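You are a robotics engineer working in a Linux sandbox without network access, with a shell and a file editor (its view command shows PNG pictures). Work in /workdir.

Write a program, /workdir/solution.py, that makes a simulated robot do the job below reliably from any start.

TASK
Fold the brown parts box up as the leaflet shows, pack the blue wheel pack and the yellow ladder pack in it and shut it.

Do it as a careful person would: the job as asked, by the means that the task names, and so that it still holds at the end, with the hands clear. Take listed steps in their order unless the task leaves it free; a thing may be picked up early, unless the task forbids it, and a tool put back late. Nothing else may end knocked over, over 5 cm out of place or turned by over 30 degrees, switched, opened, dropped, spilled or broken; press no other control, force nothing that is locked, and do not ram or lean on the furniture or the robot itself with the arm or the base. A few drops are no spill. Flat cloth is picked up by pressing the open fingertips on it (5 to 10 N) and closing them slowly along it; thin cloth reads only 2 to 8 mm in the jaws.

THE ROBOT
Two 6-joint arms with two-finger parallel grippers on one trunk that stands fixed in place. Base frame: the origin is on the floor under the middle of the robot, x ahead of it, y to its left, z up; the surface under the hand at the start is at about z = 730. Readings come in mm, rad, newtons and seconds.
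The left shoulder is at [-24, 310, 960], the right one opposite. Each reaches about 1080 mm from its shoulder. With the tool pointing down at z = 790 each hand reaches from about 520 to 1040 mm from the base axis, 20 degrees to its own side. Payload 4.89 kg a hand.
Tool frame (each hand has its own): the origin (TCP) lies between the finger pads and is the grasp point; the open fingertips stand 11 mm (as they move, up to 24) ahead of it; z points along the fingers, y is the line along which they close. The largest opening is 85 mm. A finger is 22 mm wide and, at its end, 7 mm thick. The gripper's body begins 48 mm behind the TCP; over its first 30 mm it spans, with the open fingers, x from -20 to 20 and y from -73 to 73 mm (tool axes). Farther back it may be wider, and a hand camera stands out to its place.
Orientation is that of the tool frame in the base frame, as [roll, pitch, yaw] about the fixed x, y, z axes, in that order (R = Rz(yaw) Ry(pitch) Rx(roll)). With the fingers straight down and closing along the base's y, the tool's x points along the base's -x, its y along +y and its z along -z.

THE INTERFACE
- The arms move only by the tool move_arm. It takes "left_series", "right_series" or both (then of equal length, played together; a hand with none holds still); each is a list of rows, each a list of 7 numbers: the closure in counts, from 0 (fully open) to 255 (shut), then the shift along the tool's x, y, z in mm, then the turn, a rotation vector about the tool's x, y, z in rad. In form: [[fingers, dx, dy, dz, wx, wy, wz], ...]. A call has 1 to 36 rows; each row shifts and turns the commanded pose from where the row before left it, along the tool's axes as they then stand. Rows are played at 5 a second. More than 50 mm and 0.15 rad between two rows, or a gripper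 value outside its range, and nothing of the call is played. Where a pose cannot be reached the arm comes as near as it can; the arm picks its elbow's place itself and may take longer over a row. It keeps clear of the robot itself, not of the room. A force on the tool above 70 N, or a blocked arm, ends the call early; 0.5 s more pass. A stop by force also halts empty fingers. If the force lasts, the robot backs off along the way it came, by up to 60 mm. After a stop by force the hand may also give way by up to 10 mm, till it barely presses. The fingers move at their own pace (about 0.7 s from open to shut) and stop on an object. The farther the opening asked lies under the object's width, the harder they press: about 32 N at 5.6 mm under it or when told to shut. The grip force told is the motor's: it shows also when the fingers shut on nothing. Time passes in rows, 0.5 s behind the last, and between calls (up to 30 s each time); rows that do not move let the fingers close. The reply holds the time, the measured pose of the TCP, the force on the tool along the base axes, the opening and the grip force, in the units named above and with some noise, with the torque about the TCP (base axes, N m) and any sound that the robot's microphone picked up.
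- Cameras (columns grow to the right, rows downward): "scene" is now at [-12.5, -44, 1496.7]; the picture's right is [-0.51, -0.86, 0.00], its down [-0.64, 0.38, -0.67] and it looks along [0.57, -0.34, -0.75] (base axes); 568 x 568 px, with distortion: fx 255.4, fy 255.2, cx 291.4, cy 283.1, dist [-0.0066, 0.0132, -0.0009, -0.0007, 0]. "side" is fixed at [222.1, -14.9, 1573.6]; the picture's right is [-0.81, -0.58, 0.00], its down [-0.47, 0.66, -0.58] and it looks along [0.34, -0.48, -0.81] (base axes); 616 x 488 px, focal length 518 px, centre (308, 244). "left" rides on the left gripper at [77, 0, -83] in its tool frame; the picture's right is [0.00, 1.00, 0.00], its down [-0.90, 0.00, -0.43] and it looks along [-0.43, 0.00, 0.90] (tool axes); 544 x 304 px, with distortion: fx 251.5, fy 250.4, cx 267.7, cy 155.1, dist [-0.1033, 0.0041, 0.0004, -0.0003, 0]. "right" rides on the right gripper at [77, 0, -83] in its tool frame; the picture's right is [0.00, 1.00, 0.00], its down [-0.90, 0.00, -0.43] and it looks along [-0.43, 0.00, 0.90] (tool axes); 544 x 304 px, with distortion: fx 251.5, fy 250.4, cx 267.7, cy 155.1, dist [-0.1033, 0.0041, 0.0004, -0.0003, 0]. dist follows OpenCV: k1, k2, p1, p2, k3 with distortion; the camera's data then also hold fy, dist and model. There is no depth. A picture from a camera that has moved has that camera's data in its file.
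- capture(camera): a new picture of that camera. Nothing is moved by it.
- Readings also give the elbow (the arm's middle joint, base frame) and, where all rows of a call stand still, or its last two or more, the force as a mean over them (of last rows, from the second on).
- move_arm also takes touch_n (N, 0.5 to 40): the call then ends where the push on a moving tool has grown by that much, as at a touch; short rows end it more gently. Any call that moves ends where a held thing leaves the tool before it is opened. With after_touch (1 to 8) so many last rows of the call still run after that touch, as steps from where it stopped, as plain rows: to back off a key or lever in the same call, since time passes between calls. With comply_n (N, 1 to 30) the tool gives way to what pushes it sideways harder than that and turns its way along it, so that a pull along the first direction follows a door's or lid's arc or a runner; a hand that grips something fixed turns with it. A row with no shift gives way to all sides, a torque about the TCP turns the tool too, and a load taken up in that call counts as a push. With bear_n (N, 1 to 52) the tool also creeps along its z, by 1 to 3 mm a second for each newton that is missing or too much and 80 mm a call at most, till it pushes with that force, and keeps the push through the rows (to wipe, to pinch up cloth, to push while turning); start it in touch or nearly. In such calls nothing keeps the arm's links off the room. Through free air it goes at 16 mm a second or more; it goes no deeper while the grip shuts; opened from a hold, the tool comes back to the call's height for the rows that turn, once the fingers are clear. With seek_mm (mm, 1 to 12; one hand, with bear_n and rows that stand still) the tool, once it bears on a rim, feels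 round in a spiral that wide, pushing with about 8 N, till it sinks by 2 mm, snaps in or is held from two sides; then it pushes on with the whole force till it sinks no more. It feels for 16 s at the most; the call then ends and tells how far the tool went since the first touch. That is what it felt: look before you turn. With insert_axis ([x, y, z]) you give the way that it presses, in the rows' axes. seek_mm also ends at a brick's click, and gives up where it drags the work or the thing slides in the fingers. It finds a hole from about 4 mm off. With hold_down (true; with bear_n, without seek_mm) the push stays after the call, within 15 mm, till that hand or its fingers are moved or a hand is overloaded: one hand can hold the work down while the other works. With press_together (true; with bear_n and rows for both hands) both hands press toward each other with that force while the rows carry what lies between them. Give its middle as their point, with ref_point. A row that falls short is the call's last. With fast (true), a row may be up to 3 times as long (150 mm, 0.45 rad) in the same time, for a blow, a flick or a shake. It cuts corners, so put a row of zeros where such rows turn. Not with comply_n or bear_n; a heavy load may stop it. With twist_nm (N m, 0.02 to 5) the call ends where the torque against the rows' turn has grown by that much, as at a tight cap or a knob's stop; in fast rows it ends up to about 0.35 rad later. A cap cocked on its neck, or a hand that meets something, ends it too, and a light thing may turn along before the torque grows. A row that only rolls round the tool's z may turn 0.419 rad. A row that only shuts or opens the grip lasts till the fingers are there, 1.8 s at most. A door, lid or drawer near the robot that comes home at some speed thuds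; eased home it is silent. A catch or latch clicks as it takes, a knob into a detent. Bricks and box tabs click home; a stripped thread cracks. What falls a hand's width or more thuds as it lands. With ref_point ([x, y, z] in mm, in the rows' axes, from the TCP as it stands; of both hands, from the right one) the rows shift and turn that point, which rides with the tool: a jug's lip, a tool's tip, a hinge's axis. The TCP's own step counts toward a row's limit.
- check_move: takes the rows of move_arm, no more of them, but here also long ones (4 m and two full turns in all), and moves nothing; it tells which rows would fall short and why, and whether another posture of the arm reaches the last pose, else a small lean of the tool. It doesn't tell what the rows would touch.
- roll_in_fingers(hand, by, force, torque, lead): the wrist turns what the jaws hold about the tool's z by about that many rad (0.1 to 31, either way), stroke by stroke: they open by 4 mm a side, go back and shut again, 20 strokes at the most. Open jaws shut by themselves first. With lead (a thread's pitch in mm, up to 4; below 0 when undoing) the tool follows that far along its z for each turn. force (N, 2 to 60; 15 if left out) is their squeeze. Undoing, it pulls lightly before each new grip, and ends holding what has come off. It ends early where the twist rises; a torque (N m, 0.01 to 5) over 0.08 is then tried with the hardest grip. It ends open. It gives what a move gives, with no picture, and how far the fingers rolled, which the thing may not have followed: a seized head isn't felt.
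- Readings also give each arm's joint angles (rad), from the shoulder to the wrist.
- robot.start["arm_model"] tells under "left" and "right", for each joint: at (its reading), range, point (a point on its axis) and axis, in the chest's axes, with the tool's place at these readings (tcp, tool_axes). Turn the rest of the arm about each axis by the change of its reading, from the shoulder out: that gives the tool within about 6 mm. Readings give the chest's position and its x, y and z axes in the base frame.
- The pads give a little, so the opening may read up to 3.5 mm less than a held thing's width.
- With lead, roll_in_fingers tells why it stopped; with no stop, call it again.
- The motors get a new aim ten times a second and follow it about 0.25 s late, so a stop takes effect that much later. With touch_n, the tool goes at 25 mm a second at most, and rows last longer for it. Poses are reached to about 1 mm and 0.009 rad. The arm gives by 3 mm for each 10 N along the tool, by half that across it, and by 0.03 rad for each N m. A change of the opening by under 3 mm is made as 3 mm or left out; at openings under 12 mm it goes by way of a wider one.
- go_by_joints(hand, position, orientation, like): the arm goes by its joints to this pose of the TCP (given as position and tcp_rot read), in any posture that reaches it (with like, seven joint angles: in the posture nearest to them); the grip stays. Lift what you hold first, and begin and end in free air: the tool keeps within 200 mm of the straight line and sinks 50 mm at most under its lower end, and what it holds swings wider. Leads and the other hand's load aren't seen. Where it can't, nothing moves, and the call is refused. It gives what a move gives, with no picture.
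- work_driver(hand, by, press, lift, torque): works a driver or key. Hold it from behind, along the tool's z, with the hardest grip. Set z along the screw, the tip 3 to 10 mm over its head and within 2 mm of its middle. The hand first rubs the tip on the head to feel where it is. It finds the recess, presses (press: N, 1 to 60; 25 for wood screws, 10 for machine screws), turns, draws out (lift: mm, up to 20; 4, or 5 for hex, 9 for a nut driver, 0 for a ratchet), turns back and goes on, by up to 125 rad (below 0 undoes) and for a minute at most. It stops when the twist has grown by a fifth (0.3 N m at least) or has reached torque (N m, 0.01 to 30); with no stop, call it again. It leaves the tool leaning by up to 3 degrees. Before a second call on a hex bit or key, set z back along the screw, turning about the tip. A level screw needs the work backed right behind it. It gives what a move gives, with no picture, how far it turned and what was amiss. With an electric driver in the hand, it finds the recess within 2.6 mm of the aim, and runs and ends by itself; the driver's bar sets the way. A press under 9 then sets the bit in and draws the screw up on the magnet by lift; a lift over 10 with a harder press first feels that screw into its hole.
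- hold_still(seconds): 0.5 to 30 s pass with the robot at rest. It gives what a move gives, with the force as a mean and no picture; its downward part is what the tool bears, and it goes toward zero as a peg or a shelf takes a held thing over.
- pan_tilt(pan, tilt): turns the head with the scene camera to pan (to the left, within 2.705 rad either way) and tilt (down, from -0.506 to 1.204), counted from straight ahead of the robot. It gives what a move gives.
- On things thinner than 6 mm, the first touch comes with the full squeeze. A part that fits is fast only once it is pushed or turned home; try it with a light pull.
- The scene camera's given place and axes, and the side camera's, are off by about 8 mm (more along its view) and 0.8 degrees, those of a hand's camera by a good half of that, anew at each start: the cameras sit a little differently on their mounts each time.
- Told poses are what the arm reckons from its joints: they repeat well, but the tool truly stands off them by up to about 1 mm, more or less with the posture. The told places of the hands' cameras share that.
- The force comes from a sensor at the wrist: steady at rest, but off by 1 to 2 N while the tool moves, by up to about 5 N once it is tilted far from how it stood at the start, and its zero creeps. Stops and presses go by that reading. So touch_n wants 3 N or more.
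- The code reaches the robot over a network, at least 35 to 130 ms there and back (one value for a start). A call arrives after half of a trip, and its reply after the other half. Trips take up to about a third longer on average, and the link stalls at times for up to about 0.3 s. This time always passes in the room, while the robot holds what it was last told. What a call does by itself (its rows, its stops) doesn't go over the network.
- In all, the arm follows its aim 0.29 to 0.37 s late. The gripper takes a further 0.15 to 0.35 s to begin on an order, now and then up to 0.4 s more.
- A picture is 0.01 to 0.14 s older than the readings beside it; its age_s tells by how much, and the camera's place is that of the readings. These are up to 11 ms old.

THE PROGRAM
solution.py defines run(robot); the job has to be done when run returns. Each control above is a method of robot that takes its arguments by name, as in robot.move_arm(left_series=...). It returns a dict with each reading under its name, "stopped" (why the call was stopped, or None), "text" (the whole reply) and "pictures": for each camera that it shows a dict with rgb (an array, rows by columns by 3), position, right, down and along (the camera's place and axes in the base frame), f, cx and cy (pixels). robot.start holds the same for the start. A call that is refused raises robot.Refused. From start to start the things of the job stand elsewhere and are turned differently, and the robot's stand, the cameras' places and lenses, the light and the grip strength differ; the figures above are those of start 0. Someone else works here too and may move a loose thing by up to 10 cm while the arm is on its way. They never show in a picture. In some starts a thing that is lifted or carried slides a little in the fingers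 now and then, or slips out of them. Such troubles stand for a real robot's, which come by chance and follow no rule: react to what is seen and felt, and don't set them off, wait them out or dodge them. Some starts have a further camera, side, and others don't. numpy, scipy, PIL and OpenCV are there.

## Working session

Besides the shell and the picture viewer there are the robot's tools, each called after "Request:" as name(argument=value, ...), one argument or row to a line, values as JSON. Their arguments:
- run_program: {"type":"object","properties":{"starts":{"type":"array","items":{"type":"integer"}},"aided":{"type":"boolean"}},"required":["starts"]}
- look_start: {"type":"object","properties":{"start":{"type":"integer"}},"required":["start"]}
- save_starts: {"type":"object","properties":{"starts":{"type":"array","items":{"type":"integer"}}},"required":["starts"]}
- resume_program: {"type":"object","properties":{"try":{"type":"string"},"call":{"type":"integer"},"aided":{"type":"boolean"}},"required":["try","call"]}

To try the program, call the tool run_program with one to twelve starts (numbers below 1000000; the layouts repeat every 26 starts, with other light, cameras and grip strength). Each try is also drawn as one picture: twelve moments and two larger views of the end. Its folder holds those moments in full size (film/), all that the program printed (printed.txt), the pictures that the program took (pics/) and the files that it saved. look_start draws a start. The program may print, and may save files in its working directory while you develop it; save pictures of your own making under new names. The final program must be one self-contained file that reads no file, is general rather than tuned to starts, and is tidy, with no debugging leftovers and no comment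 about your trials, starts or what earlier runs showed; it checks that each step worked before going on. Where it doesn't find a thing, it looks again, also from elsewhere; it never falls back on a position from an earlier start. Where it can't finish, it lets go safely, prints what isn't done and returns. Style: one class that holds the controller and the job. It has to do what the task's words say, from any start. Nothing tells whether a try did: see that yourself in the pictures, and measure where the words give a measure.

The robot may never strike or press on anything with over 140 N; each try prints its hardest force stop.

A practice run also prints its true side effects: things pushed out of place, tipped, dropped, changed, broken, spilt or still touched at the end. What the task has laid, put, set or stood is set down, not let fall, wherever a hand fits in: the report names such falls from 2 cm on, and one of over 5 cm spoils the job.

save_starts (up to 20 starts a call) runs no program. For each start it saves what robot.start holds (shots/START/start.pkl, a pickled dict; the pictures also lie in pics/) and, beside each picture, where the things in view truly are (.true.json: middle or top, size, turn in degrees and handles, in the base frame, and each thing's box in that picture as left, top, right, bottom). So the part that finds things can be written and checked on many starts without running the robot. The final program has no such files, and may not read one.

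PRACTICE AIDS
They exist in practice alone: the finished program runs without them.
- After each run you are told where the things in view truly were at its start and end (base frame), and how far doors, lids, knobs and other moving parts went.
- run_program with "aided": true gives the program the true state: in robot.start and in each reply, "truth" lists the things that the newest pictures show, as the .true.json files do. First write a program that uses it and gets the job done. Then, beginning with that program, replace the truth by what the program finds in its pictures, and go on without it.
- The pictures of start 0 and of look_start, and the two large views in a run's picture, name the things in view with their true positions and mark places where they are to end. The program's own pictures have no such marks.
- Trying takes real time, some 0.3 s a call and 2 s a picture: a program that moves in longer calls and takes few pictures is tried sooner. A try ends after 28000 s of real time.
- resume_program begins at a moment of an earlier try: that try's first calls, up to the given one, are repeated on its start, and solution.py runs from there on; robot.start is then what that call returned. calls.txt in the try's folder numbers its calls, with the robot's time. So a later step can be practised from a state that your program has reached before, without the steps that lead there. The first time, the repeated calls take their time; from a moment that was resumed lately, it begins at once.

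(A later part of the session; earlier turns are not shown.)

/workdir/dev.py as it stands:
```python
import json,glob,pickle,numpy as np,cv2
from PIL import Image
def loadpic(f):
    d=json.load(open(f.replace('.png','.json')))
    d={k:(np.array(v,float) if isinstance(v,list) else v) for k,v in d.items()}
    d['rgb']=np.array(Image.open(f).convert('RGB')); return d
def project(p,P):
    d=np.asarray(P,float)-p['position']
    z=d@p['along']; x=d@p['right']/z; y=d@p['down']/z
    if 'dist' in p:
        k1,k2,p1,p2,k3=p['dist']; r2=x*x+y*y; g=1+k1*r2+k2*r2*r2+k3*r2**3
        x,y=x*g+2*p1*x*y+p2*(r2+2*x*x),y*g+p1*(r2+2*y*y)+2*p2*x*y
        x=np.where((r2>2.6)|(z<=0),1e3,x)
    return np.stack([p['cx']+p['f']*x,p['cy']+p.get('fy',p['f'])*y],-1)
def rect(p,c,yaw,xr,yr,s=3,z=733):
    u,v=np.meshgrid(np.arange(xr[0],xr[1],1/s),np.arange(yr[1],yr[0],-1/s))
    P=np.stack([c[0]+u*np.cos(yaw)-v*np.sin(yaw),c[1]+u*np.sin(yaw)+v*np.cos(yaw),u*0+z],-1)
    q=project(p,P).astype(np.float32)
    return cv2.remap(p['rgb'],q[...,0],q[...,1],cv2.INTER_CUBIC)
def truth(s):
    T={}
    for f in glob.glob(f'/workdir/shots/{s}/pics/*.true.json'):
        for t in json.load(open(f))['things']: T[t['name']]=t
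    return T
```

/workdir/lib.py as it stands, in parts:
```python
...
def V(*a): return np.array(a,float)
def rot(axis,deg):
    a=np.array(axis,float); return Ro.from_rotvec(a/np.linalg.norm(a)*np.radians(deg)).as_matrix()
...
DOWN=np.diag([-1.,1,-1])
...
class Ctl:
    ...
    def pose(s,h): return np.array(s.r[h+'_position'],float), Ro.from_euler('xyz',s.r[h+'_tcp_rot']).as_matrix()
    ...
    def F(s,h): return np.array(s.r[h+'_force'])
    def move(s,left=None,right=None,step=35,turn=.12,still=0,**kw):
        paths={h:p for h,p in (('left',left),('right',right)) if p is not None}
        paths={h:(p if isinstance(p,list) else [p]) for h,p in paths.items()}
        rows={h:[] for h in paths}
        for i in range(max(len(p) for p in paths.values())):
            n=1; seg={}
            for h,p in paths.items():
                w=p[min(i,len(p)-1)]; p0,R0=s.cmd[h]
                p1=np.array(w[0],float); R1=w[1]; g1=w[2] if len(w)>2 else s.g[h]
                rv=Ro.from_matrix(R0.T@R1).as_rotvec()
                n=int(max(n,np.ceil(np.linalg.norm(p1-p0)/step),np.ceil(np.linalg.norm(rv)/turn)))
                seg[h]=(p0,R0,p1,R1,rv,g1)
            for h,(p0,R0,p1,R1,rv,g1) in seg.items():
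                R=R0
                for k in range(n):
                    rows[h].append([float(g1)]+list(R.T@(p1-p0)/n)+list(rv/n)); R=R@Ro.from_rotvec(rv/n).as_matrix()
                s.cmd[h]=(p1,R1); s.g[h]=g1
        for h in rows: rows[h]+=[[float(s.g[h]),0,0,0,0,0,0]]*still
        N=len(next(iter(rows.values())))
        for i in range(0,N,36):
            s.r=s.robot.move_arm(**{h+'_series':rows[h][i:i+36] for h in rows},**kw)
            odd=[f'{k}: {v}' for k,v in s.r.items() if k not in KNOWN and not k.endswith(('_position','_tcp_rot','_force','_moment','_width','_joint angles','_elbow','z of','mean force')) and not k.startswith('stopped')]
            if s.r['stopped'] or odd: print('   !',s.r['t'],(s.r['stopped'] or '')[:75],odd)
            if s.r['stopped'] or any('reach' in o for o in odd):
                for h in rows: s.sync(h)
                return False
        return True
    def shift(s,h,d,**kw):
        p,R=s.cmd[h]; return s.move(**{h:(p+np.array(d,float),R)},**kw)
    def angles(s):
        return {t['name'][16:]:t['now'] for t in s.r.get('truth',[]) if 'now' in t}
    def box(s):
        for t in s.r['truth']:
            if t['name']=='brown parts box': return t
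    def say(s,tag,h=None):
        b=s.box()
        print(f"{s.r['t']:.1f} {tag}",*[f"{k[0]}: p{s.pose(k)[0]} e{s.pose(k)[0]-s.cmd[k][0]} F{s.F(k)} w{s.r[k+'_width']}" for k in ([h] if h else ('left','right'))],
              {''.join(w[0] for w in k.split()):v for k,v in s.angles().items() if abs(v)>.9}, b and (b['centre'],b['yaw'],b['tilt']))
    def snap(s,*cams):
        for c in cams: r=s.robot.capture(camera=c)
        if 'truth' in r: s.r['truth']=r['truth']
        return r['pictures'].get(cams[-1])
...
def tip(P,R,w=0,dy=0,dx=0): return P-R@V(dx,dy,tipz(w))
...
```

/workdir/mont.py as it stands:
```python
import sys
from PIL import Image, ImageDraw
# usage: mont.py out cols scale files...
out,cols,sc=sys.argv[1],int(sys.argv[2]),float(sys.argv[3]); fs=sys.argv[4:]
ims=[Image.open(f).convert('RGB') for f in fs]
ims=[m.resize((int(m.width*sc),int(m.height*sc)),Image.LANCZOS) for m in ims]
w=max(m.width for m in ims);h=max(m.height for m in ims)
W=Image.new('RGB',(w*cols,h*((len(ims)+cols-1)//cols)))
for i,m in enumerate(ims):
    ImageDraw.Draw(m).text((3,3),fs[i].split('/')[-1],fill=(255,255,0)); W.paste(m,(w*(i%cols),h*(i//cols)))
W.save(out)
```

```bash
cd /workdir; sed -i "s/'z of','mean force'))/'z of','mean force','pressing with'))/; s/if s.r\['stopped'\] or odd: print/if (s.r['stopped'] and 'was asked' not in s.r['stopped']) or odd: print/" lib.py
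cat > solution.py <<'E'
import sys; sys.path.insert(0,'/workdir')
from lib import *
def run(robot):
    c=Ctl(robot); b=c.box(); B=rot(Z,b['yaw']); O=V(*b['centre'][:2],730)
    W=lambda x,y,z:O+B@V(x,y,z)
    Rd=B@rot(Z,90)@DOWN      # fingers close along box x, camera toward the front
    RL=B@DOWN; RR=rot(B@Y,35)@B@rot(Z,180)@DOWN
    c.move(left=(V(650,330,950),DOWN,255),right=(V(650,-200,950),DOWN,255))
    c.snap('side','scene')
    c.move(right=[(tip(W(50,0,60),RR),RR,255),(tip(W(50,0,14),RR),RR,255)])
    c.move(right=c.cmd['right'],still=8,bear_n=20,hold_down=True,insert_axis=list(RR.T@-Z)); c.say('hold','right')
    T=lambda x,z:(tip(W(x,0,z),RL,0,0,-11),RL,255)
    c.move(left=[T(-133,40),T(-133,5)])
    c.shift('left',(0,0,-10),step=1,touch_n=3); c.say('touch','left')
    c.shift('left',(0,0,.3),still=2)
    c.shift('left',B@V(14,0,0),step=1,touch_n=5); c.say('edge','left')
    c.move(left=c.cmd['left'],still=2); c.say('still','left')
    def arc(a,r=41.5,drop=0): return T(-81.5-r*np.cos(np.radians(a))-1.5*np.sin(np.radians(a)),max(.3,.3+r*np.sin(np.radians(a))-drop))
    for a in (10,20,30,45,60):
        c.move(left=arc(a,41.5,a*.1),step=3,still=2); c.say(f'arc{a}','left')
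    c.snap('right')
    c.move(left=[T(-115,25),T(-135,2)],step=10,still=2); c.say('rel','left')
    for A in (75,90,105,120,135,150):
        c.move(left=[arc(a,30) for a in range(45,A+1,15)],step=10,still=2); c.say(f'arc{A}','left')
        c.move(left=[arc(a,30) for a in range(A,44,-15)]+[T(-135,2)],step=10,still=2); c.say('rel','left')
    for i in range(3):
        c.r=robot.hold_still(seconds=15); c.say('later','left')
E
```

```text
(no output)
```

Request:
run_program(
  starts=[9],
  aided=true,
)

```text
start 9: the program ran to its end; ended at 114 s after 32 calls; force stops 0; side effects: spares box is still touched; picture: runs/007_start9/film.png
truly, at the start (base frame, mm): brown parts box middle [703.0, 110.0, 731.0], turned -96.0 degrees; blue wheel pack middle [961.0, -131.0, 747.0], turned -23.0 degrees; brown parts box inside top [705.0, 110.0, 733.0], turned -96.0 degrees; yellow ladder pack middle [927.0, -214.0, 747.0], turned -23.0 degrees; brown parts box left front ear middle [629.0, 222.0, 731.0], turned to -0.0 degrees (shut 90.0, open 0.0); brown parts box left side middle [714.0, 213.0, 731.0], turned to 0.0 degrees (shut 90.0, open 0.0); brown parts box left back ear middle [796.0, 204.0, 731.0], turned to 0.0 degrees (shut 90.0, open 0.0); brown parts box front wall middle [620.0, 119.0, 731.0], turned to -0.0 degrees (shut 90.0, open 0.0); brown parts box wall top middle [596.0, 122.0, 731.0], turned to -0.0 degrees (shut 90.0, open 0.0); brown parts box inner wall middle [571.0, 124.0, 731.0], turned to 0.0 degrees (shut 90.0, open 0.0); spares project board middle [944.0, -172.0, 734.0], turned -23.0 degrees; brown parts box right side middle [693.0, 8.0, 731.0], turned to 0.0 degrees (shut 90.0, open 0.0); brown parts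 box right back ear middle [775.0, 0.0, 731.0], turned to 0.0 degrees (shut 90.0, open 0.0); brown parts box back wall middle [786.0, 102.0, 731.0], turned to -0.0 degrees (shut 90.0, open 0.0); brown parts box left lid wing middle [876.0, 186.0, 731.0], turned to 0.0 degrees (shut 90.0, open 0.0); brown parts box right front ear middle [608.0, 17.0, 731.0], turned to -0.0 degrees (shut 90.0, open 0.0)
truly, at the end (base frame, mm): brown parts box middle [705.0, 111.0, 731.0], turned -96.0 degrees; blue wheel pack middle [961.0, -131.0, 747.0], turned -23.0 degrees; brown parts box inside top [706.0, 111.0, 733.0], turned -96.0 degrees; yellow ladder pack middle [927.0, -214.0, 747.0], turned -23.0 degrees; brown parts box right side middle [694.0, 8.0, 732.0], turned to 0.1 degrees (shut 90.0, open 0.0); brown parts box left side middle [715.0, 213.0, 732.0], turned to 0.0 degrees (shut 90.0, open 0.0); brown parts box right back ear middle [776.0, 0.0, 732.0], turned to 0.1 degrees (shut 90.0, open 0.0); brown parts box left back ear middle [797.0, 205.0, 732.0], turned to 0.0 degrees (shut 90.0, open 0.0); brown parts box left front ear middle [630.0, 222.0, 732.0], turned to -0.0 degrees (shut 90.0, open 0.0); brown parts box right front ear middle [609.0, 17.0, 732.0], turned to 0.0 degrees (shut 90.0, open 0.0); brown parts box back wall middle [787.0, 102.0, 731.0], turned to 0.1 degrees (shut 90.0, open 0.0); brown parts box front wall middle [622.0, 119.0, 732.0], turned to 0.0 degrees (shut 90.0, open 0.0); brown parts box wall top middle [597.0, 122.0, 732.0], turned to -0.0 degrees (shut 90.0, open 0.0); brown parts box inner wall middle [573.0, 125.0, 732.0], turned to -0.0 degrees (shut 90.0, open 0.0); brown parts box right lid wing middle [858.0, 2.0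, 731.0], turned to 0.0 degrees (shut 90.0, open 0.0); brown parts box left lid wing middle [877.0, 186.0, 732.0], turned to -0.0 degrees (shut 90.0, open 0.0)
truly, parts that move: brown parts box left front ear turns from 90 (shut) to 0 (open) degrees: -0 at the start, -0 to -0 on the way, -0 at the end; brown parts box left side turns from 90 (shut) to 0 (open) degrees: 0 at the start, 0 to 6.2 on the way, 0 at the end; brown parts box left back ear turns from 90 (shut) to 0 (open) degrees: 0 at the start, 0 to 0 on the way, 0 at the end; brown parts box front wall turns from 90 (shut) to 0 (open) degrees: -0 at the start, -0 to -0 on the way, 0 at the end; brown parts box wall top turns from 90 (shut) to 0 (open) degrees: -0 at the start, -0 to -0 on the way, -0 at the end; brown parts box inner wall turns from 90 (shut) to 0 (open) degrees: 0 at the start, 0 to 0 on the way, -0 at the end; brown parts box right side turns from 90 (shut) to 0 (open) degrees: 0 at the start, 0 to 0.1 on the way, 0.1 at the end; brown parts box right back ear turns from 90 (shut) to 0 (open) degrees: 0 at the start, 0 to 0.1 on the way, 0.1 at the end
1.0, 731.0], -96.0, 0)
20.7 still l: p[716.3 245.9 754.4] e[-0.1  0.   0.1] F[ 0.2  0.2 -0.2] w0.0 {} ([704.0, 111.0, 731.0], -96.0, 0)
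22.4 arc10 l: p[717.  245.  759.3] e[ 0.   2.1 -1. ] F[ 0.4  6.4 -1.7] w0.0 {'ls': 6.2} ([704.0, 111.0, 731.0], -96.0, 0)
24.1 arc20 l: p[717.  241.5 765.8] e[ 0.2  0.2 -0.5] F[ 0.1 -0.1  0.1] w0.0 {} ([704.0, 111.0, 731.0], -96.0, 0)
25.9 arc30 l: p[716.6 238.2 771.6] e[ 0.1 -0.3 -0.3] F[-0.1 -0.1 -0.2] w0.0 {} ([704.0, 111.0, 731.0], -96.0, 0)
27.8 arc45 l: p[716.1 231.6 778.9] e[ 0.3 -0.6 -0.1] F[-0.5 -0.3 -0.3] w0.0 {} ([704.0, 111.0, 731.0], -96.0, 0)
29.8 arc60 l: p[715.1 223.8 784. ] e[ 0.1 -0.1 -0.1] F[0.2 0.1 0.4] w0.0 {} ([704.0, 111.0, 731.0], -96.0, 0)
32.1 rel l: p[718.3 254.3 755.1] e[ 0.  -0.9 -0.7] F[-0.2 -1.  -0.2] w0.0 {} ([704.0, 111.0, 731.0], -96.0, 0)
34.5 arc75 l: p[713.7 211.  783.6] e[ 0.1 -0.2  0.5] F[0.2 0.1 0.1] w0.0 {} ([704.0, 111.0, 731.0], -96.0, 0)
37.0 rel l: p[718.2 254.8 755.3] e[-0.1 -0.4 -0.5] F[-0.1 -0.8  0.2] w0.0 {} ([704.0, 111.0, 731.0], -96.0, 0)
39.6 arc90 l: p[712.8 203.2 784.3] e[-0.  -0.3  0.2] F[-0.6 -0.3  0.5] w0.0 {} ([704.0, 111.0, 731.0], -96.0, 0)
42.3 rel l: p[718.2 255.6 756. ] e[-0.1  0.4  0.2] F[-0.6 -0.6  0.4] w0.0 {} ([704.0, 111.0, 731.0], -96.0, 0)
45.0 arc105 l: p[712.2 195.1 783.3] e[ 0.2 -0.6  0.2] F[-0.1 -0.6  0.3] w0.0 {} ([704.0, 111.0, 731.0], -96.0, 0)
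48.0 rel l: p[718.5 255.  755.7] e[ 0.2 -0.2 -0.1] F[ 0.1 -1.   0.5] w0.0 {} ([704.0, 111.0, 731.0], -96.0, 0)
50.9 arc120 l: p[710.9 188.  780.2] e[-0.3 -0.4  0.1] F[-0.3 -0.6  0.3] w0.0 {} ([704.0, 111.0, 731.0], -96.0, 0)
54.1 rel l: p[718.4 255.1 755.4] e[ 0.1 -0.1 -0.4] F[-0.2 -1.   0.7] w0.0 {} ([704.0, 111.0, 731.0], -96.0, 0)
57.2 arc135 l: p[709.9 181.9 775.4] e[-0.7 -0.1  0.1] F[0.1 0.2 0.1] w0.0 {} ([704.0, 111.0, 731.0], -96.0, 0)
60.6 rel l: p[718.3 255.1 755.3] e[ 0.  -0.1 -0.5] F[-0.2 -0.9  0.5] w0.0 {} ([704.0, 111.0, 731.0], -96.0, 0)
63.9 arc150 l: p[710.  176.5 769.2] e[-0.  -0.4  0.1] F[ 0.  -0.5  0.3] w0.0 {} ([704.0, 111.0, 731.0], -96.0, 0)
67.4 rel l: p[718.7 254.8 755.7] e[ 0.4 -0.4 -0.1] F[-0.1 -1.   0.4] w0.0 {} ([704.0, 111.0, 731.0], -96.0, 0)
83.0 later l: p[718.7 254.7 755.7] e[ 0.4 -0.5 -0.1] F[ 0.  -0.8  0.5] w0.0 {} ([704.0, 111.0, 731.0], -96.0, 0)
98.5 later l: p[718.7 254.7 755.7] e[ 0.4 -0.5 -0.1] F[ 0.  -1.3  0.4] w0.0 {} ([704.0, 111.0, 731.0], -96.0, 0)
114.1 later l: p[718.7 254.7 755.7] e[ 0.4 -0.5 -0.1] F[ 0.  -1.2  0.5] w0.0 {} ([705.0, 111.0, 731.0], -96.0, 0)
```

```bash
cd /workdir; cat > solution.py <<'E'
import sys; sys.path.insert(0,'/workdir')
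from lib import *
def run(robot):
    c=Ctl(robot); b=c.box(); B=rot(Z,b['yaw']); O=V(*b['centre'][:2],730)
    W=lambda x,y,z:O+B@V(x,y,z)
    Rd=B@rot(Z,90)@DOWN      # fingers close along box x, camera toward the front
    RL=Rd; RR=rot(B@Y,35)@B@rot(Z,180)@DOWN
    c.move(left=(V(650,330,950),DOWN,255),right=(V(650,-200,950),DOWN,255))
    c.snap('side','scene')
    c.move(right=[(tip(W(50,0,60),RR),RR,255),(tip(W(50,0,14),RR),RR,255)])
    c.move(right=c.cmd['right'],still=8,bear_n=20,hold_down=True,insert_axis=list(RR.T@-Z))
    T=lambda x,z:(tip(W(x,0,z),RL,0,-7,0),RL,255)
    c.move(left=[T(-133,40),T(-133,5)])
    c.shift('left',(0,0,-10),step=1,touch_n=3)
    c.shift('left',B@V(14,0,0),step=1,touch_n=5); c.say('edge','left')
    x0=(B.T@(c.pose('left')[0]-O))[0]+7; print(x0)
    O=O+B@V(x0+125,0,0)
    def arc(a,r): return T(-81.5-r*np.cos(np.radians(a))-1.5*np.sin(np.radians(a)),r*np.sin(np.radians(a)))
    for a in (0,10,20,30,45,60):
        c.move(left=arc(a,40.5),step=3,still=2); c.say(f'arc{a}','left')
    c.move(left=[T(-115,25),T(-135,2)],step=10,still=2); c.say('rel','left')
    for A in (75,90,105,120,135,150):
        if c.angles()['left side']<3: break
        c.move(left=[arc(a,30) for a in range(15,A+1,15)],step=10,still=2); c.say(f'arc{A}','left')
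        c.move(left=[arc(a,30) for a in range(A,44,-15)]+[T(-135,2)],step=10,still=2); c.say('rel','left')
    for i in range(2):
        c.r=robot.hold_still(seconds=15); c.say('later','left')
E
```

```text
(no output)
```

Request:
run_program(
  starts=[9],
  aided=true,
)

```text
start 9: the program ran to its end; ended at 61 s after 17 calls; force stops 0; side effects: spares box is still touched; picture: runs/008_start9/film.png
truly, at the start (base frame, mm): brown parts box middle [703.0, 110.0, 731.0], turned -96.0 degrees; blue wheel pack middle [961.0, -131.0, 747.0], turned -23.0 degrees; brown parts box inside top [705.0, 110.0, 733.0], turned -96.0 degrees; yellow ladder pack middle [927.0, -214.0, 747.0], turned -23.0 degrees; brown parts box left front ear middle [629.0, 222.0, 731.0], turned to -0.0 degrees (shut 90.0, open 0.0); brown parts box left side middle [714.0, 213.0, 731.0], turned to 0.0 degrees (shut 90.0, open 0.0); brown parts box left back ear middle [796.0, 204.0, 731.0], turned to 0.0 degrees (shut 90.0, open 0.0); brown parts box front wall middle [620.0, 119.0, 731.0], turned to -0.0 degrees (shut 90.0, open 0.0); brown parts box wall top middle [596.0, 122.0, 731.0], turned to -0.0 degrees (shut 90.0, open 0.0); brown parts box inner wall middle [571.0, 124.0, 731.0], turned to 0.0 degrees (shut 90.0, open 0.0); spares project board middle [944.0, -172.0, 734.0], turned -23.0 degrees; brown parts box right side middle [693.0, 8.0, 731.0], turned to 0.0 degrees (shut 90.0, open 0.0); brown parts box right back ear middle [775.0, 0.0, 731.0], turned to 0.0 degrees (shut 90.0, open 0.0); brown parts box back wall middle [786.0, 102.0, 731.0], turned to -0.0 degrees (shut 90.0, open 0.0); brown parts box left lid wing middle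 [876.0, 186.0, 731.0], turned to 0.0 degrees (shut 90.0, open 0.0); brown parts box right front ear middle [608.0, 17.0, 731.0], turned to -0.0 degrees (shut 90.0, open 0.0)
truly, at the end (base frame, mm): brown parts box middle [704.0, 111.0, 731.0], turned -96.0 degrees; blue wheel pack middle [961.0, -131.0, 747.0], turned -23.0 degrees; brown parts box inside top [706.0, 111.0, 733.0], turned -96.0 degrees; yellow ladder pack middle [927.0, -214.0, 747.0], turned -23.0 degrees; brown parts box left side middle [715.0, 213.0, 732.0], turned to 0.0 degrees (shut 90.0, open 0.0); brown parts box right side middle [694.0, 8.0, 732.0], turned to 0.2 degrees (shut 90.0, open 0.0); brown parts box left back ear middle [797.0, 204.0, 732.0], turned to 0.1 degrees (shut 90.0, open 0.0); brown parts box right back ear middle [776.0, 0.0, 732.0], turned to 0.1 degrees (shut 90.0, open 0.0); brown parts box left front ear middle [630.0, 222.0, 732.0], turned to -0.0 degrees (shut 90.0, open 0.0); brown parts box right front ear middle [609.0, 17.0, 732.0], turned to 0.0 degrees (shut 90.0, open 0.0); brown parts box back wall middle [787.0, 102.0, 731.0], turned to 0.1 degrees (shut 90.0, open 0.0); brown parts box front wall middle [621.0, 119.0, 732.0], turned to 0.0 degrees (shut 90.0, open 0.0); brown parts box wall top middle [597.0, 122.0, 732.0], turned to -0.0 degrees (shut 90.0, open 0.0); brown parts box inner wall middle [572.0, 124.0, 732.0], turned to -0.0 degrees (shut 90.0, open 0.0); brown parts box right lid wing middle [858.0, 1.0, 732.0], turned to 0.0 degrees (shut 90.0, open 0.0); brown parts box left lid wing middle [877.0, 186.0, 732.0], turned to -0.0 degrees (shut 90.0, open 0.0)
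truly, parts that move: brown parts box left front ear turns from 90 (shut) to 0 (open) degrees: -0 at the start, -0 to -0 on the way, -0 at the end; brown parts box left side turns from 90 (shut) to 0 (open) degrees: 0 at the start, 0 to 8.4 on the way, 0 at the end; brown parts box left back ear turns from 90 (shut) to 0 (open) degrees: 0 at the start, 0 to 0.1 on the way, 0.1 at the end; brown parts box front wall turns from 90 (shut) to 0 (open) degrees: -0 at the start, -0 to -0 on the way, 0 at the end; brown parts box wall top turns from 90 (shut) to 0 (open) degrees: -0 at the start, -0 to -0 on the way, -0 at the end; brown parts box inner wall turns from 90 (shut) to 0 (open) degrees: 0 at the start, 0 to 0 on the way, -0 at the end; brown parts box right side turns from 90 (shut) to 0 (open) degrees: 0 at the start, 0 to 0.2 on the way, 0.2 at the end; brown parts box right back ear turns from 90 (shut) to 0 (open) degrees: 0 at the start, 0 to 0.1 on the way, 0.1 at the end
16.5 edge l: p[716.  240.6 753.8] e[0. 0. 0.] F[1.2 1.7 0.1] w0.0 {} ([704.0, 111.0, 731.0], -96.0, 0)
-124.24342955757601
18.1 arc0 l: p[716.2 239.8 753.8] e[-0.2  2.3 -0. ] F[-1.   7.4  2.2] w0.0 {} ([704.0, 111.0, 731.0], -96.0, 0)
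19.8 arc10 l: p[716.4 239.  760.1] e[ 0.   1.8 -0.7] F[ 0.5  6.7 -1.4] w0.0 {'ls': 8.4} ([704.0, 111.0, 731.0], -96.0, 0)
21.5 arc20 l: p[716.5 235.5 767.3] e[ 0.3 -0.1 -0.4] F[-0.1 -0.4  0.3] w0.0 {} ([704.0, 110.0, 731.0], -96.0, 0)
23.3 arc30 l: p[715.6 232.8 774. ] e[-0.3 -0.1 -0.1] F[ 0.3 -0.7 -0.6] w0.0 {} ([704.0, 110.0, 731.0], -96.0, 0)
25.2 arc45 l: p[715.6 226.8 782.3] e[ 0.3  0.  -0.2] F[ 0.2 -0.4  0.4] w0.0 {} ([704.0, 111.0, 731.0], -96.0, 0)
27.2 arc60 l: p[714.8 218.9 788.7] e[ 0.4  0.2 -0.2] F[-0.2 -0.5 -0.2] w0.0 {} ([704.0, 111.0, 731.0], -96.0, 0)
29.5 rel l: p[718.4 250.6 755.9] e[0.6 0.1 0.1] F[-0.3 -0.3  0.7] w0.0 {} ([704.0, 111.0, 731.0], -96.0, 0)
45.0 later l: p[718.4 250.5 755.9] e[0.6 0.  0.1] F[-0.6 -0.8  1. ] w0.0 {} ([704.0, 111.0, 731.0], -96.0, 0)
60.6 later l: p[718.4 250.5 755.9] e[0.6 0.  0.1] F[-0.4 -0.5  0.8] w0.0 {} ([704.0, 111.0, 731.0], -96.0, 0)
```

```bash
cd /workdir; cat > solution.py <<'E'
import sys; sys.path.insert(0,'/workdir')
from lib import *
def run(robot):
    c=Ctl(robot); b=c.box(); B=rot(Z,b['yaw']); O=V(*b['centre'][:2],730)
    W=lambda x,y,z:O+B@V(x,y,z)
    Rd=B@rot(Z,90)@DOWN      # fingers close along box x, camera toward the front
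    RL=Rd; RR=rot(B@Y,40)@B@rot(Z,180)@DOWN
    c.move(left=(V(650,330,950),DOWN,255),right=(V(650,-200,950),DOWN,255))
    c.snap('side','scene')
    c.move(right=[(tip(W(10,0,60),RR),RR,255),(tip(W(10,0,14),RR),RR,255)])
    c.move(right=c.cmd['right'],still=8,bear_n=35,hold_down=True,insert_axis=list(RR.T@-Z))
    T=lambda x,z:(tip(W(x,0,z),RL,0,-7,0),RL,255)
    c.move(left=[T(-133,40),T(-133,5)])
    c.shift('left',(0,0,-10),step=1,touch_n=3); F0=c.F('left')
    c.shift('left',B@V(14,0,0),step=1,touch_n=5)
    x0=(B.T@(c.pose('left')[0]-O))[0]+7
    O=O+B@V(x0+125,0,0)
    def arc(a,r): return T(-81.5-r*np.cos(np.radians(a))-1.5*np.sin(np.radians(a)),r*np.sin(np.radians(a)))
    def say(t):
        a=c.angles()['left side']; f=B.T@(c.F('left')-F0); s,k=np.sin(np.radians(a)),np.cos(np.radians(a))
        print(t,a,'N %.1f T %.1f'%(-f[0]*k+f[2]*s,-f[0]*s-f[2]*k),B.T@(c.pose('left')[0]-O)+V(7,0,-24),c.box()['tilt'])
    for a in (0,5,10,14,18,22,26,30,37,45,52,60):
        c.move(left=arc(a,37.5),step=3,still=2); say(f'arc{a}')
    c.move(left=[T(-115,25),T(-135,2)],step=10,still=2); say('rel')
    for A in (75,90,105,120,135,150):
        if c.angles()['left side']<5: break
        c.move(left=[arc(a,30) for a in range(15,A+1,15)],step=10,still=2); say(f'arc{A}')
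        c.move(left=[arc(a,30) for a in range(A,44,-15)]+[T(-135,2)],step=10,still=2); say('rel')
    for i in range(2):
        c.r=robot.hold_still(seconds=15); say('later')
E
```

```text
(no output)
```

Request:
run_program(
  starts=[9],
  aided=true,
)

```text
start 9: the program ran to its end; ended at 105 s after 35 calls; force stops 0; side effects: spares box is still touched; picture: runs/009_start9/film.png
truly, at the start (base frame, mm): brown parts box middle [703.0, 110.0, 731.0], turned -96.0 degrees; blue wheel pack middle [961.0, -131.0, 747.0], turned -23.0 degrees; brown parts box inside top [705.0, 110.0, 733.0], turned -96.0 degrees; yellow ladder pack middle [927.0, -214.0, 747.0], turned -23.0 degrees; brown parts box left front ear middle [629.0, 222.0, 731.0], turned to -0.0 degrees (shut 90.0, open 0.0); brown parts box left side middle [714.0, 213.0, 731.0], turned to 0.0 degrees (shut 90.0, open 0.0); brown parts box left back ear middle [796.0, 204.0, 731.0], turned to 0.0 degrees (shut 90.0, open 0.0); brown parts box front wall middle [620.0, 119.0, 731.0], turned to -0.0 degrees (shut 90.0, open 0.0); brown parts box wall top middle [596.0, 122.0, 731.0], turned to -0.0 degrees (shut 90.0, open 0.0); brown parts box inner wall middle [571.0, 124.0, 731.0], turned to 0.0 degrees (shut 90.0, open 0.0); spares project board middle [944.0, -172.0, 734.0], turned -23.0 degrees; brown parts box right side middle [693.0, 8.0, 731.0], turned to 0.0 degrees (shut 90.0, open 0.0); brown parts box right back ear middle [775.0, 0.0, 731.0], turned to 0.0 degrees (shut 90.0, open 0.0); brown parts box back wall middle [786.0, 102.0, 731.0], turned to -0.0 degrees (shut 90.0, open 0.0); brown parts box left lid wing middle [876.0, 186.0, 731.0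], turned to 0.0 degrees (shut 90.0, open 0.0); brown parts box right front ear middle [608.0, 17.0, 731.0], turned to -0.0 degrees (shut 90.0, open 0.0)
truly, at the end (base frame, mm): brown parts box middle [705.0, 110.0, 731.0], turned -96.0 degrees; blue wheel pack middle [961.0, -131.0, 747.0], turned -23.0 degrees; brown parts box inside top [707.0, 109.0, 733.0], turned -96.0 degrees; yellow ladder pack middle [927.0, -214.0, 747.0], turned -23.0 degrees; brown parts box left side middle [715.0, 196.0, 753.0], turned to 76.3 degrees (shut 90.0, open 0.0); brown parts box right side middle [694.0, 7.0, 732.0], turned to 0.2 degrees (shut 90.0, open 0.0); brown parts box back wall middle [788.0, 100.0, 731.0], turned to 0.1 degrees (shut 90.0, open 0.0); brown parts box front wall middle [623.0, 119.0, 732.0], turned to 0.0 degrees (shut 90.0, open 0.0); brown parts box left front ear middle [630.0, 206.0, 752.0], turned to -2.2 degrees (shut 90.0, open 0.0); brown parts box left back ear middle [797.0, 187.0, 752.0], turned to -2.2 degrees (shut 90.0, open 0.0); brown parts box wall top middle [598.0, 121.0, 732.0], turned to -0.0 degrees (shut 90.0, open 0.0); brown parts box right back ear middle [776.0, -2.0, 732.0], turned to 0.2 degrees (shut 90.0, open 0.0); brown parts box right front ear middle [609.0, 17.0, 732.0], turned to 0.0 degrees (shut 90.0, open 0.0); brown parts box inner wall middle [573.0, 124.0, 732.0], turned to -0.0 degrees (shut 90.0, open 0.0); brown parts box lid middle [866.0, 92.0, 732.0], turned to -0.1 degrees (shut 90.0, open 0.0); brown parts box left lid wing middle [879.0, 184.0, 732.0], turned to -0.0 degrees (shut 90.0, open 0.0)
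truly, parts that move: brown parts box left front ear turns from 90 (shut) to 0 (open) degrees: -0 at the start, -14.6 to -0 on the way, -2.2 at the end; brown parts box left side turns from 90 (shut) to 0 (open) degrees: 0 at the start, 0 to 141.8 on the way, 76.3 at the end; brown parts box left back ear turns from 90 (shut) to 0 (open) degrees: 0 at the start, -14.6 to 0.1 on the way, -2.2 at the end; brown parts box front wall turns from 90 (shut) to 0 (open) degrees: -0 at the start, -0 to -0 on the way, 0 at the end; brown parts box wall top turns from 90 (shut) to 0 (open) degrees: -0 at the start, -0 to -0 on the way, -0 at the end; brown parts box inner wall turns from 90 (shut) to 0 (open) degrees: 0 at the start, 0 to 0 on the way, -0 at the end; brown parts box right side turns from 90 (shut) to 0 (open) degrees: 0 at the start, 0 to 0.2 on the way, 0.2 at the end; brown parts box right back ear turns from 90 (shut) to 0 (open) degrees: 0 at the start, 0 to 0.2 on the way, 0.2 at the end
arc0 0.1 N 12.8 T -0.5 [-123.5   -0.3   -0.2] 0
arc5 3.0 N 12.8 T 2.6 [-123.4   -0.1    2. ] 0
arc10 7.7 N 11.4 T 4.2 [-122.9    0.3    5.5] 0
arc14 11.5 N 11.3 T 4.8 [-122.4    0.3    8.2] 0
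arc18 14.5 N 10.9 T 5.6 [-122.     0.2   10.5] 0
arc22 17.6 N 10.4 T 5.6 [-121.1    0.1   12.6] 0
arc26 22.2 N 9.4 T 5.7 [-120.1    0.2   15.8] 0
arc30 26.1 N 9.4 T 5.9 [-119.     0.3   18.5] 0
arc37 33.1 N 9.1 T 4.9 [-116.3    0.3   23. ] 0
arc45 40.8 N 7.7 T 5.2 [-112.8    0.4   27.5] 0
arc52 48.4 N 8.6 T 5.7 [-108.8    0.8   31.6] 0
arc60 54.9 N 9.0 T 4.7 [-105.1    0.6   34.6] 0
rel 19.8 N 0.2 T 1.3 [-134.7    0.1    1.7] 0
arc75 86.3 N -3.1 T 4.0 [-91.2   0.   28. ] 0
rel 42.9 N -0.6 T 1.1 [-135.4    0.4    1.9] 0
arc90 97.2 N -3.1 T 3.2 [-83.6   0.3  29.5] 0
rel 49.0 N -0.8 T 0.6 [-135.     0.3    1.4] 0
arc105 108.0 N -2.8 T 2.8 [-76.5   0.3  28.1] 0
rel 55.3 N -0.8 T 0.5 [-135.4    0.4    1.1] 0
arc120 121.2 N -3.3 T 3.2 [-68.4   0.8  25.8] 0
rel 62.3 N -1.2 T 0.3 [-135.6    0.1    0.9] 0
arc135 134.2 N -3.3 T 2.7 [-62.5   0.8  20.9] 0
rel 69.9 N -0.7 T 0.4 [-135.3    0.     1.4] 0
arc150 141.8 N -3.6 T 11.1 [-59.4   0.5  17.5] 0
rel 76.3 N -0.9 T 0.1 [-135.4   -0.2    0.4] 0
later 76.3 N -0.7 T -0.0 [-135.3   -0.2    0.5] 0
later 76.3 N -0.8 T 0.1 [-135.3   -0.2    0.5] 0
```

```bash
cd /workdir
python3 -c "
from dev import *
for s in range(26):
    p=loadpic(f'shots/{s}/pics/000_scene.png')
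    im=rect(p,(0,0),0,(100,1500),(-1100,900),s=0.25,z=730)
    hsv=cv2.cvtColor(cv2.GaussianBlur(im,(0,0),1),cv2.COLOR_RGB2HSV)
    m=((hsv[...,0]>40)&(hsv[...,0]<92)&(hsv[...,1]>45)).astype(np.uint8)
    m=cv2.morphologyEx(m,cv2.MORPH_OPEN,np.ones((5,5)))
    v,u=np.nonzero(m); P=np.c_[100+u*4,900-v*4].astype(np.float32)
    best=None
    H=cv2.convexHull(P)[:,0]
    r=cv2.minAreaRect(P); C=cv2.boxPoints(r); i=np.argmin(C[:,0]-.3*C[:,1]); k=C[i]
    e=[C[(i+1)%4]-k,C[i-1]-k]; e.sort(key=lambda d:d[1]); d=e[0]/np.linalg.norm(e[0])
    T=truth(s)
    print(s,'corner',k.round(),'edge dir %.0f'%np.degrees(np.arctan2(d[1],d[0])),'edge x at y=0: %.0f'%(k[0]-k[1]*d[0]/d[1]),np.round(r[1]),'board',(np.array(T['blue wheel pack']['centre'])+T['yellow ladder pack']['centre'])[:2]/2)
"
```

```text
0 corner [305. 148.] edge dir -84 edge x at y=0: 321 [ 821. 1326.] board [ 587.  -667.5]
1 corner [204. 272.] edge dir -45 edge x at y=0: 476 [ 800. 1196.] board [941. -86.]
2 corner [242. 239.] edge dir -45 edge x at y=0: 478 [ 800. 1171.] board [1023.5 -152.5]
3 corner [200. 280.] edge dir -45 edge x at y=0: 480 [ 817. 1194.] board [ 881.  -233.5]
4 corner [526. 454.] edge dir -35 edge x at y=0: 1175 [383. 854.] board [1011.   -39.5]
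5 corner [218. 310.] edge dir -45 edge x at y=0: 528 [ 792. 1185.] board [885.5 -78. ]
6 corner [316. 232.] edge dir -45 edge x at y=0: 548 [ 806. 1208.] board [1046. -192.]
7 corner [328. 136.] edge dir -89 edge x at y=0: 329 [ 795. 1193.] board [ 497.5 -599. ]
8 corner [230. 281.] edge dir -45 edge x at y=0: 513 [ 793. 1160.] board [1009.5  -46.5]
9 corner [224. 316.] edge dir -44 edge x at y=0: 547 [ 811. 1200.] board [ 944.  -172.5]
10 corner [927.  67.] edge dir -20 edge x at y=0: 1108 [232. 554.] board [924.5  15.5]
11 corner [272. 276.] edge dir -45 edge x at y=0: 548 [ 798. 1191.] board [ 983.5 -182. ]
12 corner [348. 156.] edge dir -90 edge x at y=0: 348 [1252.  880.] board [ 509.5 -667. ]
13 corner [338. 275.] edge dir -44 edge x at y=0: 625 [ 804. 1195.] board [1032.  -131.5]
14 corner [236. 230.] edge dir -45 edge x at y=0: 468 [ 818. 1203.] board [ 948.5 -239. ]
15 corner [232. 256.] edge dir -44 edge x at y=0: 492 [ 830. 1216.] board [ 965. -188.]
16 corner [226. 310.] edge dir -45 edge x at y=0: 536 [1120. 1168.] board [ 965.5 -139.5]
17 corner [234. 305.] edge dir -44 edge x at y=0: 548 [ 821. 1225.] board [1021.5  -99.5]
18 corner [228. 371.] edge dir -45 edge x at y=0: 603 [ 780. 1165.] board [865.5 -77.5]
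19 corner [344. 108.] edge dir -90 edge x at y=0: 344 [1204.  836.] board [ 448. -710.]
20 corner [279. 131.] edge dir -86 edge x at y=0: 289 [ 790. 1291.] board [ 578.5 -634.5]
21 corner [252. 352.] edge dir -45 edge x at y=0: 604 [ 806. 1179.] board [995. -95.]
22 corner [315. 219.] edge dir -45 edge x at y=0: 536 [ 798. 1208.] board [ 992.5 -217. ]
23 corner [234. 313.] edge dir -46 edge x at y=0: 542 [ 820. 1193.] board [968.5  14. ]
24 corner [245. 307.] edge dir -46 edge x at y=0: 546 [ 800. 1171.] board [896.5   1.5]
25 corner [261. 285.] edge dir -44 edge x at y=0: 552 [ 805. 1177.] board [951.5 -70. ]
```

```bash
cd /workdir; cat > core.py <<'E'
import numpy as np
from scipy.spatial.transform import Rotation

HANDS = ("left", "right")
SIDE = {"left": -1, "right": 1}
TABLE_Z = 730.0
X, Y, Z = np.eye(3)
DOWN = np.diag([-1.0, 1.0, -1.0])
ARM_BASE = {"left": np.array([60.0, 420.0]), "right": np.array([60.0, -420.0])}


def vec(*a):
    return np.array(a, float)


def rot(axis, deg):
    return Rotation.from_rotvec(np.radians(deg) * np.asarray(axis, float)).as_matrix()


def heading(deg):
    return vec(np.cos(np.radians(deg)), np.sin(np.radians(deg)), 0)


def wrap(deg, about=0.0):
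    return (deg - about + 180) % 360 - 180 + about


def other(hand):
    return "left" if hand == "right" else "right"


def tip_depth(opening):
    return 11 + 0.92 * (np.sqrt(57.15 ** 2 - (opening / 2 - 4.9) ** 2) - 43.04)


def counts(opening):
    return 255.0 if opening <= 0 else float(np.clip((85.2 - opening) / 0.3365, 0, 255))


class Core:
    def __init__(self, robot):
        self.robot = robot
        self.state = robot.start
        self.aim = {h: self.measured(h) for h in HANDS}
        self.opening = {h: 85.0 for h in HANDS}
        self.sounds = []
        self.origin, self.yaw = vec(0, 0, TABLE_Z), 0.0

    def measured(self, hand):
        return (np.array(self.state[hand + "_position"], float),
                Rotation.from_euler("xyz", self.state[hand + "_tcp_rot"]).as_matrix())

    def force(self, hand):
        return np.array(self.state.get(hand + "_mean force", self.state[hand + "_force"]), float)

    def play(self, paths, step=35.0, turn=0.12, rest=0, **options):
        paths = {h: p if isinstance(p, list) else [p] for h, p in paths.items()}
        rows = {h: [] for h in paths}
        track = {h: [self.aim[h]] for h in paths}
        for i in range(max(map(len, paths.values()))):
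            legs, n = {}, 1
            for h, path in paths.items():
                p1, r1, opening = path[min(i, len(path) - 1)]
                p0, r0 = track[h][-1]
                spin = Rotation.from_matrix(r0.T @ r1).as_rotvec()
                n = int(max(n, np.ceil(np.linalg.norm(p1 - p0) / step - 1e-6), np.ceil(np.linalg.norm(spin) / turn - 1e-6)))
                legs[h] = (p1 - p0, spin, opening)
            for h, (shift, spin, opening) in legs.items():
                self.opening[h] = opening
                for _ in range(n):
                    p, r = track[h][-1]
                    rows[h].append([counts(opening), *(r.T @ shift / n), *(spin / n)])
                    track[h].append((p + shift / n, r @ Rotation.from_rotvec(spin / n).as_matrix()))
        for h in rows:
            rows[h] += [[counts(self.opening[h]), 0, 0, 0, 0, 0, 0]] * rest
            track[h] += [track[h][-1]] * rest
        total = len(next(iter(rows.values())))
        for i in range(0, total, 36):
            self.state = self.robot.move_arm(**{h + "_series": rows[h][i:i + 36] for h in rows}, **options)
            self.heard()
            short = any("out of reach" in key for key in self.state)
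            if self.state["stopped"] or short:
                for h in rows:
                    self.aim[h] = self.measured(h)
                return False
        for h in rows:
            self.aim[h] = self.measured(h) if "bear_n" in options else track[h][-1]
        return True

    def heard(self):
        pass

    def here(self, hand, shift=(0, 0, 0), opening=None):
        p, r = self.aim[hand]
        return p + np.asarray(shift, float), r, self.opening[hand] if opening is None else opening

    def world(self, point):
        return self.origin + rot(Z, self.yaw) @ np.asarray(point, float)

    def local(self, point):
        return rot(Z, -self.yaw) @ (np.asarray(point, float) - self.origin)

    def pose(self, point, camera, lean=0.0, toward=0.0, opening=0.0, at=(0.0, 0.0)):
        r = rot(Z, self.yaw) @ rot(heading(toward + 90), lean) @ rot(Z, camera + 180) @ DOWN
        return self.world(point) - r @ vec(at[0], at[1], tip_depth(opening)), r, opening

    def split(self, hand, p, r):
        axis = np.cross(Z, -r[:, 2])
        size = np.linalg.norm(axis)
        tilt = axis * (np.arctan2(size, -r[2, 2]) / size if size > 1e-9 else 0)
        upright = Rotation.from_rotvec(-tilt).as_matrix() @ r
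        out = (p - 142 * r[:, 2])[:2] - ARM_BASE[hand]
        free = np.degrees(np.arctan2(out[1], out[0])) - 10 * SIDE[hand]
        return tilt, wrap(np.degrees(np.arctan2(-upright[1, 0], -upright[0, 0])), free)

    def route(self, hand, goal, height):
        (p0, r0), (p1, r1, opening) = self.aim[hand], goal
        (tilt0, spin0), (tilt1, spin1) = self.split(hand, p0, r0), self.split(hand, p1, r1)
        a, b = vec(*p0[:2], max(p0[2], height)), vec(*p1[:2], max(p1[2], height))
        path = [(a, r0, self.opening[hand])]
        n = int(1 + max(abs(spin1 - spin0) / 20, np.linalg.norm(tilt1 - tilt0) / 0.35))
        for t in np.arange(1, n + 1) / n:
            r = Rotation.from_rotvec(tilt0 + t * (tilt1 - tilt0)).as_matrix() @ rot(Z, spin0 + t * (spin1 - spin0)) @ DOWN
            path.append((a + t * (b - a), r, opening))
        return path + [goal]

    def travel(self, hand, goal, over=100.0):
        if np.linalg.norm(self.measured(hand)[0] - self.aim[hand][0]) > 1.5:
            self.aim[hand] = self.measured(hand)
        return self.play({hand: self.route(hand, goal, TABLE_Z + 24 + over)}, step=45, turn=0.145)

    def touch(self, hand, shift, newtons=3.0, step=1.5):
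        start, r = self.aim[hand]
        if self.play({hand: self.here(hand, shift)}, step=step, touch_n=newtons):
            return False
        along = np.asarray(shift, float) / np.linalg.norm(shift)
        self.aim[hand] = start + along * (along @ (self.measured(hand)[0] - start)), r
        return True

    def park(self, hand):
        s = SIDE[hand]
        self.travel(hand, self.pose((270 * s, -40, 170), 270, 10, 90 - 90 * s))

    def hold(self, hand, x, y, toward, lean=40.0, newtons=35.0, camera=None, z=3.0):
        camera = toward if camera is None else camera
        self.travel(hand, self.pose((x, y, z + 12), camera, lean, toward))
        r = self.aim[hand][1]
        self.play({hand: self.here(hand)}, rest=8, bear_n=newtons, hold_down=True, insert_axis=list(r.T @ -Z))
E
cat > harness.py <<'E'
import pickle,glob,os,numpy as np
from core import *
np.set_printoptions(precision=1,suppress=True,linewidth=200)
SHORT={'left side':'LS','right side':'RS','left front ear':'LFE','right front ear':'RFE','left back ear':'LBE','right back ear':'RBE','front wall':'FW','wall top':'WT','inner wall':'IW','back wall':'BW','lid':'LID','lid flap':'FL','left lid wing':'LW','right lid wing':'RW'}
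KNOWN={'stopped','text','t','chest position','chest axes','head pan, tilt','truth','pictures'}
class Counted:
    def __init__(s,robot): s.r=robot; s.n=0; s.start=robot.start; s.Refused=robot.Refused; s.truth=robot.start.get('truth',[])
    def __getattr__(s,k):
        f=getattr(s.r,k)
        def g(**kw):
            s.n+=1; r=f(**kw); s.truth=r.get('truth',s.truth); return r
        return g
class Dev:
    def __init__(s,robot): super().__init__(Counted(robot))
    def heard(s):
        super().heard(); r=s.state
        odd=[f'{k}: {v}'[:150] for k,v in r.items() if k not in KNOWN and not k.endswith(('_position','_tcp_rot','_force','_moment','_width','_joint angles','_elbow','z of','mean force','pressing with')) and not k.startswith('stopped')]
        if (r['stopped'] and 'was asked' not in r['stopped']) or odd: print('  !',r['t'],(r['stopped'] or '')[:110],odd)
    def thing(s,n):
        for t in s.robot.truth:
            if t['name']==n: return t
    def ang(s): return {SHORT[t['name'][16:]]:t['now'] for t in s.robot.truth if 'now' in t}
    def true_frame(s):
        b=s.thing('brown parts box'); s.origin=vec(*b['centre'][:2],TABLE_Z); s.yaw=b['yaw']
    def tipat(s,h):
        p,r=s.measured(h); return s.local(p+r[:,2]*tip_depth(s.state[h+'_width']))
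    def say(s,tag,*hands,only=None):
        b=s.thing('brown parts box'); A=s.ang()
        print(f"{s.state['t']:.0f} {tag}",*[f"{h[0]}:{s.tipat(h)} F{rot(Z,-s.yaw)@s.force(h)} w{s.state[h+'_width']:.0f}" for h in hands],
              ' '.join(f'{k}={A[k]:.0f}' for k in SHORT.values() if k in A and abs(A[k])>1.5 and (not only or k in only.split())),
              b and f"box{s.local(b['centre']).round().astype(int)} {wrap(b['yaw']-s.yaw):.0f} t{b['tilt']}")
    def snap(s,*cams):
        for c in cams: r=s.robot.capture(camera=c)
        return r['pictures'][cams[-1]]
    def save(s,name):
        d={k:v for k,v in s.__dict__.items() if k not in('robot','state')}; d['_n']=s.robot.n
        pickle.dump(d,open(name+'.pkl','wb')); print('== checkpoint',name,'call',s.robot.n)
    def load(s,run,name):
        d=pickle.load(open(glob.glob(f'/workdir/runs/{run}*/{name}.pkl')[0],'rb')); s.robot.n=d.pop('_n'); s.__dict__.update(d)
E
cat > solution.py <<'E'
import sys; sys.path.insert(0,'/workdir')
from harness import *
class J(Dev,Core):
    def lift_edge(s,hand,hinge,out,length,upto):
        o=heading(out); hinge=vec(*hinge,0)
        cam=270 if abs(o[0])>.5 else 90-90*SIDE[hand]
        at=(0,-7*np.sign(heading(cam-90)@o))
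        P=lambda d,z:s.pose(hinge+o*d+Z*z,cam,at=at)
        s.travel(hand,P(length+8,6))
        s.touch(hand,-10*Z)
        s.touch(hand,rot(Z,s.yaw)@o*-16,5,1)
        p,r=s.aim[hand]; d=s.local(p+r@vec(*at,tip_depth(0)))-hinge
        print('edge',d@o-length,d[2])
        hinge=hinge+o*(d@o-length)+Z*d[2]
        def arc(a,r): a=np.radians(a); return P(r*np.cos(a)+1.5*np.sin(a),r*np.sin(a))
        s.play({hand:[arc(a,length-6.5) for a in range(0,upto+1,5)]},step=4)
        return P,arc
    def side(s,hand):
        k=SIDE[hand]
        s.hold(other(hand),-k*10,0,90+90*k)
        P,arc=s.lift_edge(hand,(81.5*k,0),90-90*k,43.5,60)
        s.play({hand:[arc(a,33) for a in range(70,131,10)]},step=6,rest=2); s.say('130',hand)
        for z in (16,13,10,8,6):
            s.play({hand:P(-32,z)},step=4,rest=2); s.say('z',hand)
            if abs(s.force(hand)[2])>22: break
        s.play({hand:[P(-30,25),P(-10,40),P(25,45)]},step=10,rest=2); s.say('rel')
def run(robot):
    j=J(robot); j.true_frame()
    j.park('left'); j.park('right'); j.snap('side','scene')
    j.travel('left',j.pose((0,20,8),270,opening=85))
    j.play({'left':j.here('left')},rest=5,bear_n=6); j.say('press','left')
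    j.origin=vec(600,150,730); p,r,o=j.pose((0,20,3),270,opening=85); p[2]=j.aim['left'][0][2]
    j.play({'left':(p,r,o)},step=10,bear_n=6); j.say('drag','left')
    j.yaw=-80; p,r,o=j.pose((0,20,3),270,opening=85); p[2]=j.aim['left'][0][2]
    j.play({'left':(p,r,o)},step=10,turn=.04,bear_n=6); j.say('turn','left')
    j.true_frame(); j.park('left'); j.snap('side','scene'); j.save('placed')
    j.side('left'); j.park('left'); j.park('right'); j.snap('side','scene'); j.say('end')
E
```

```text
(no output)
```

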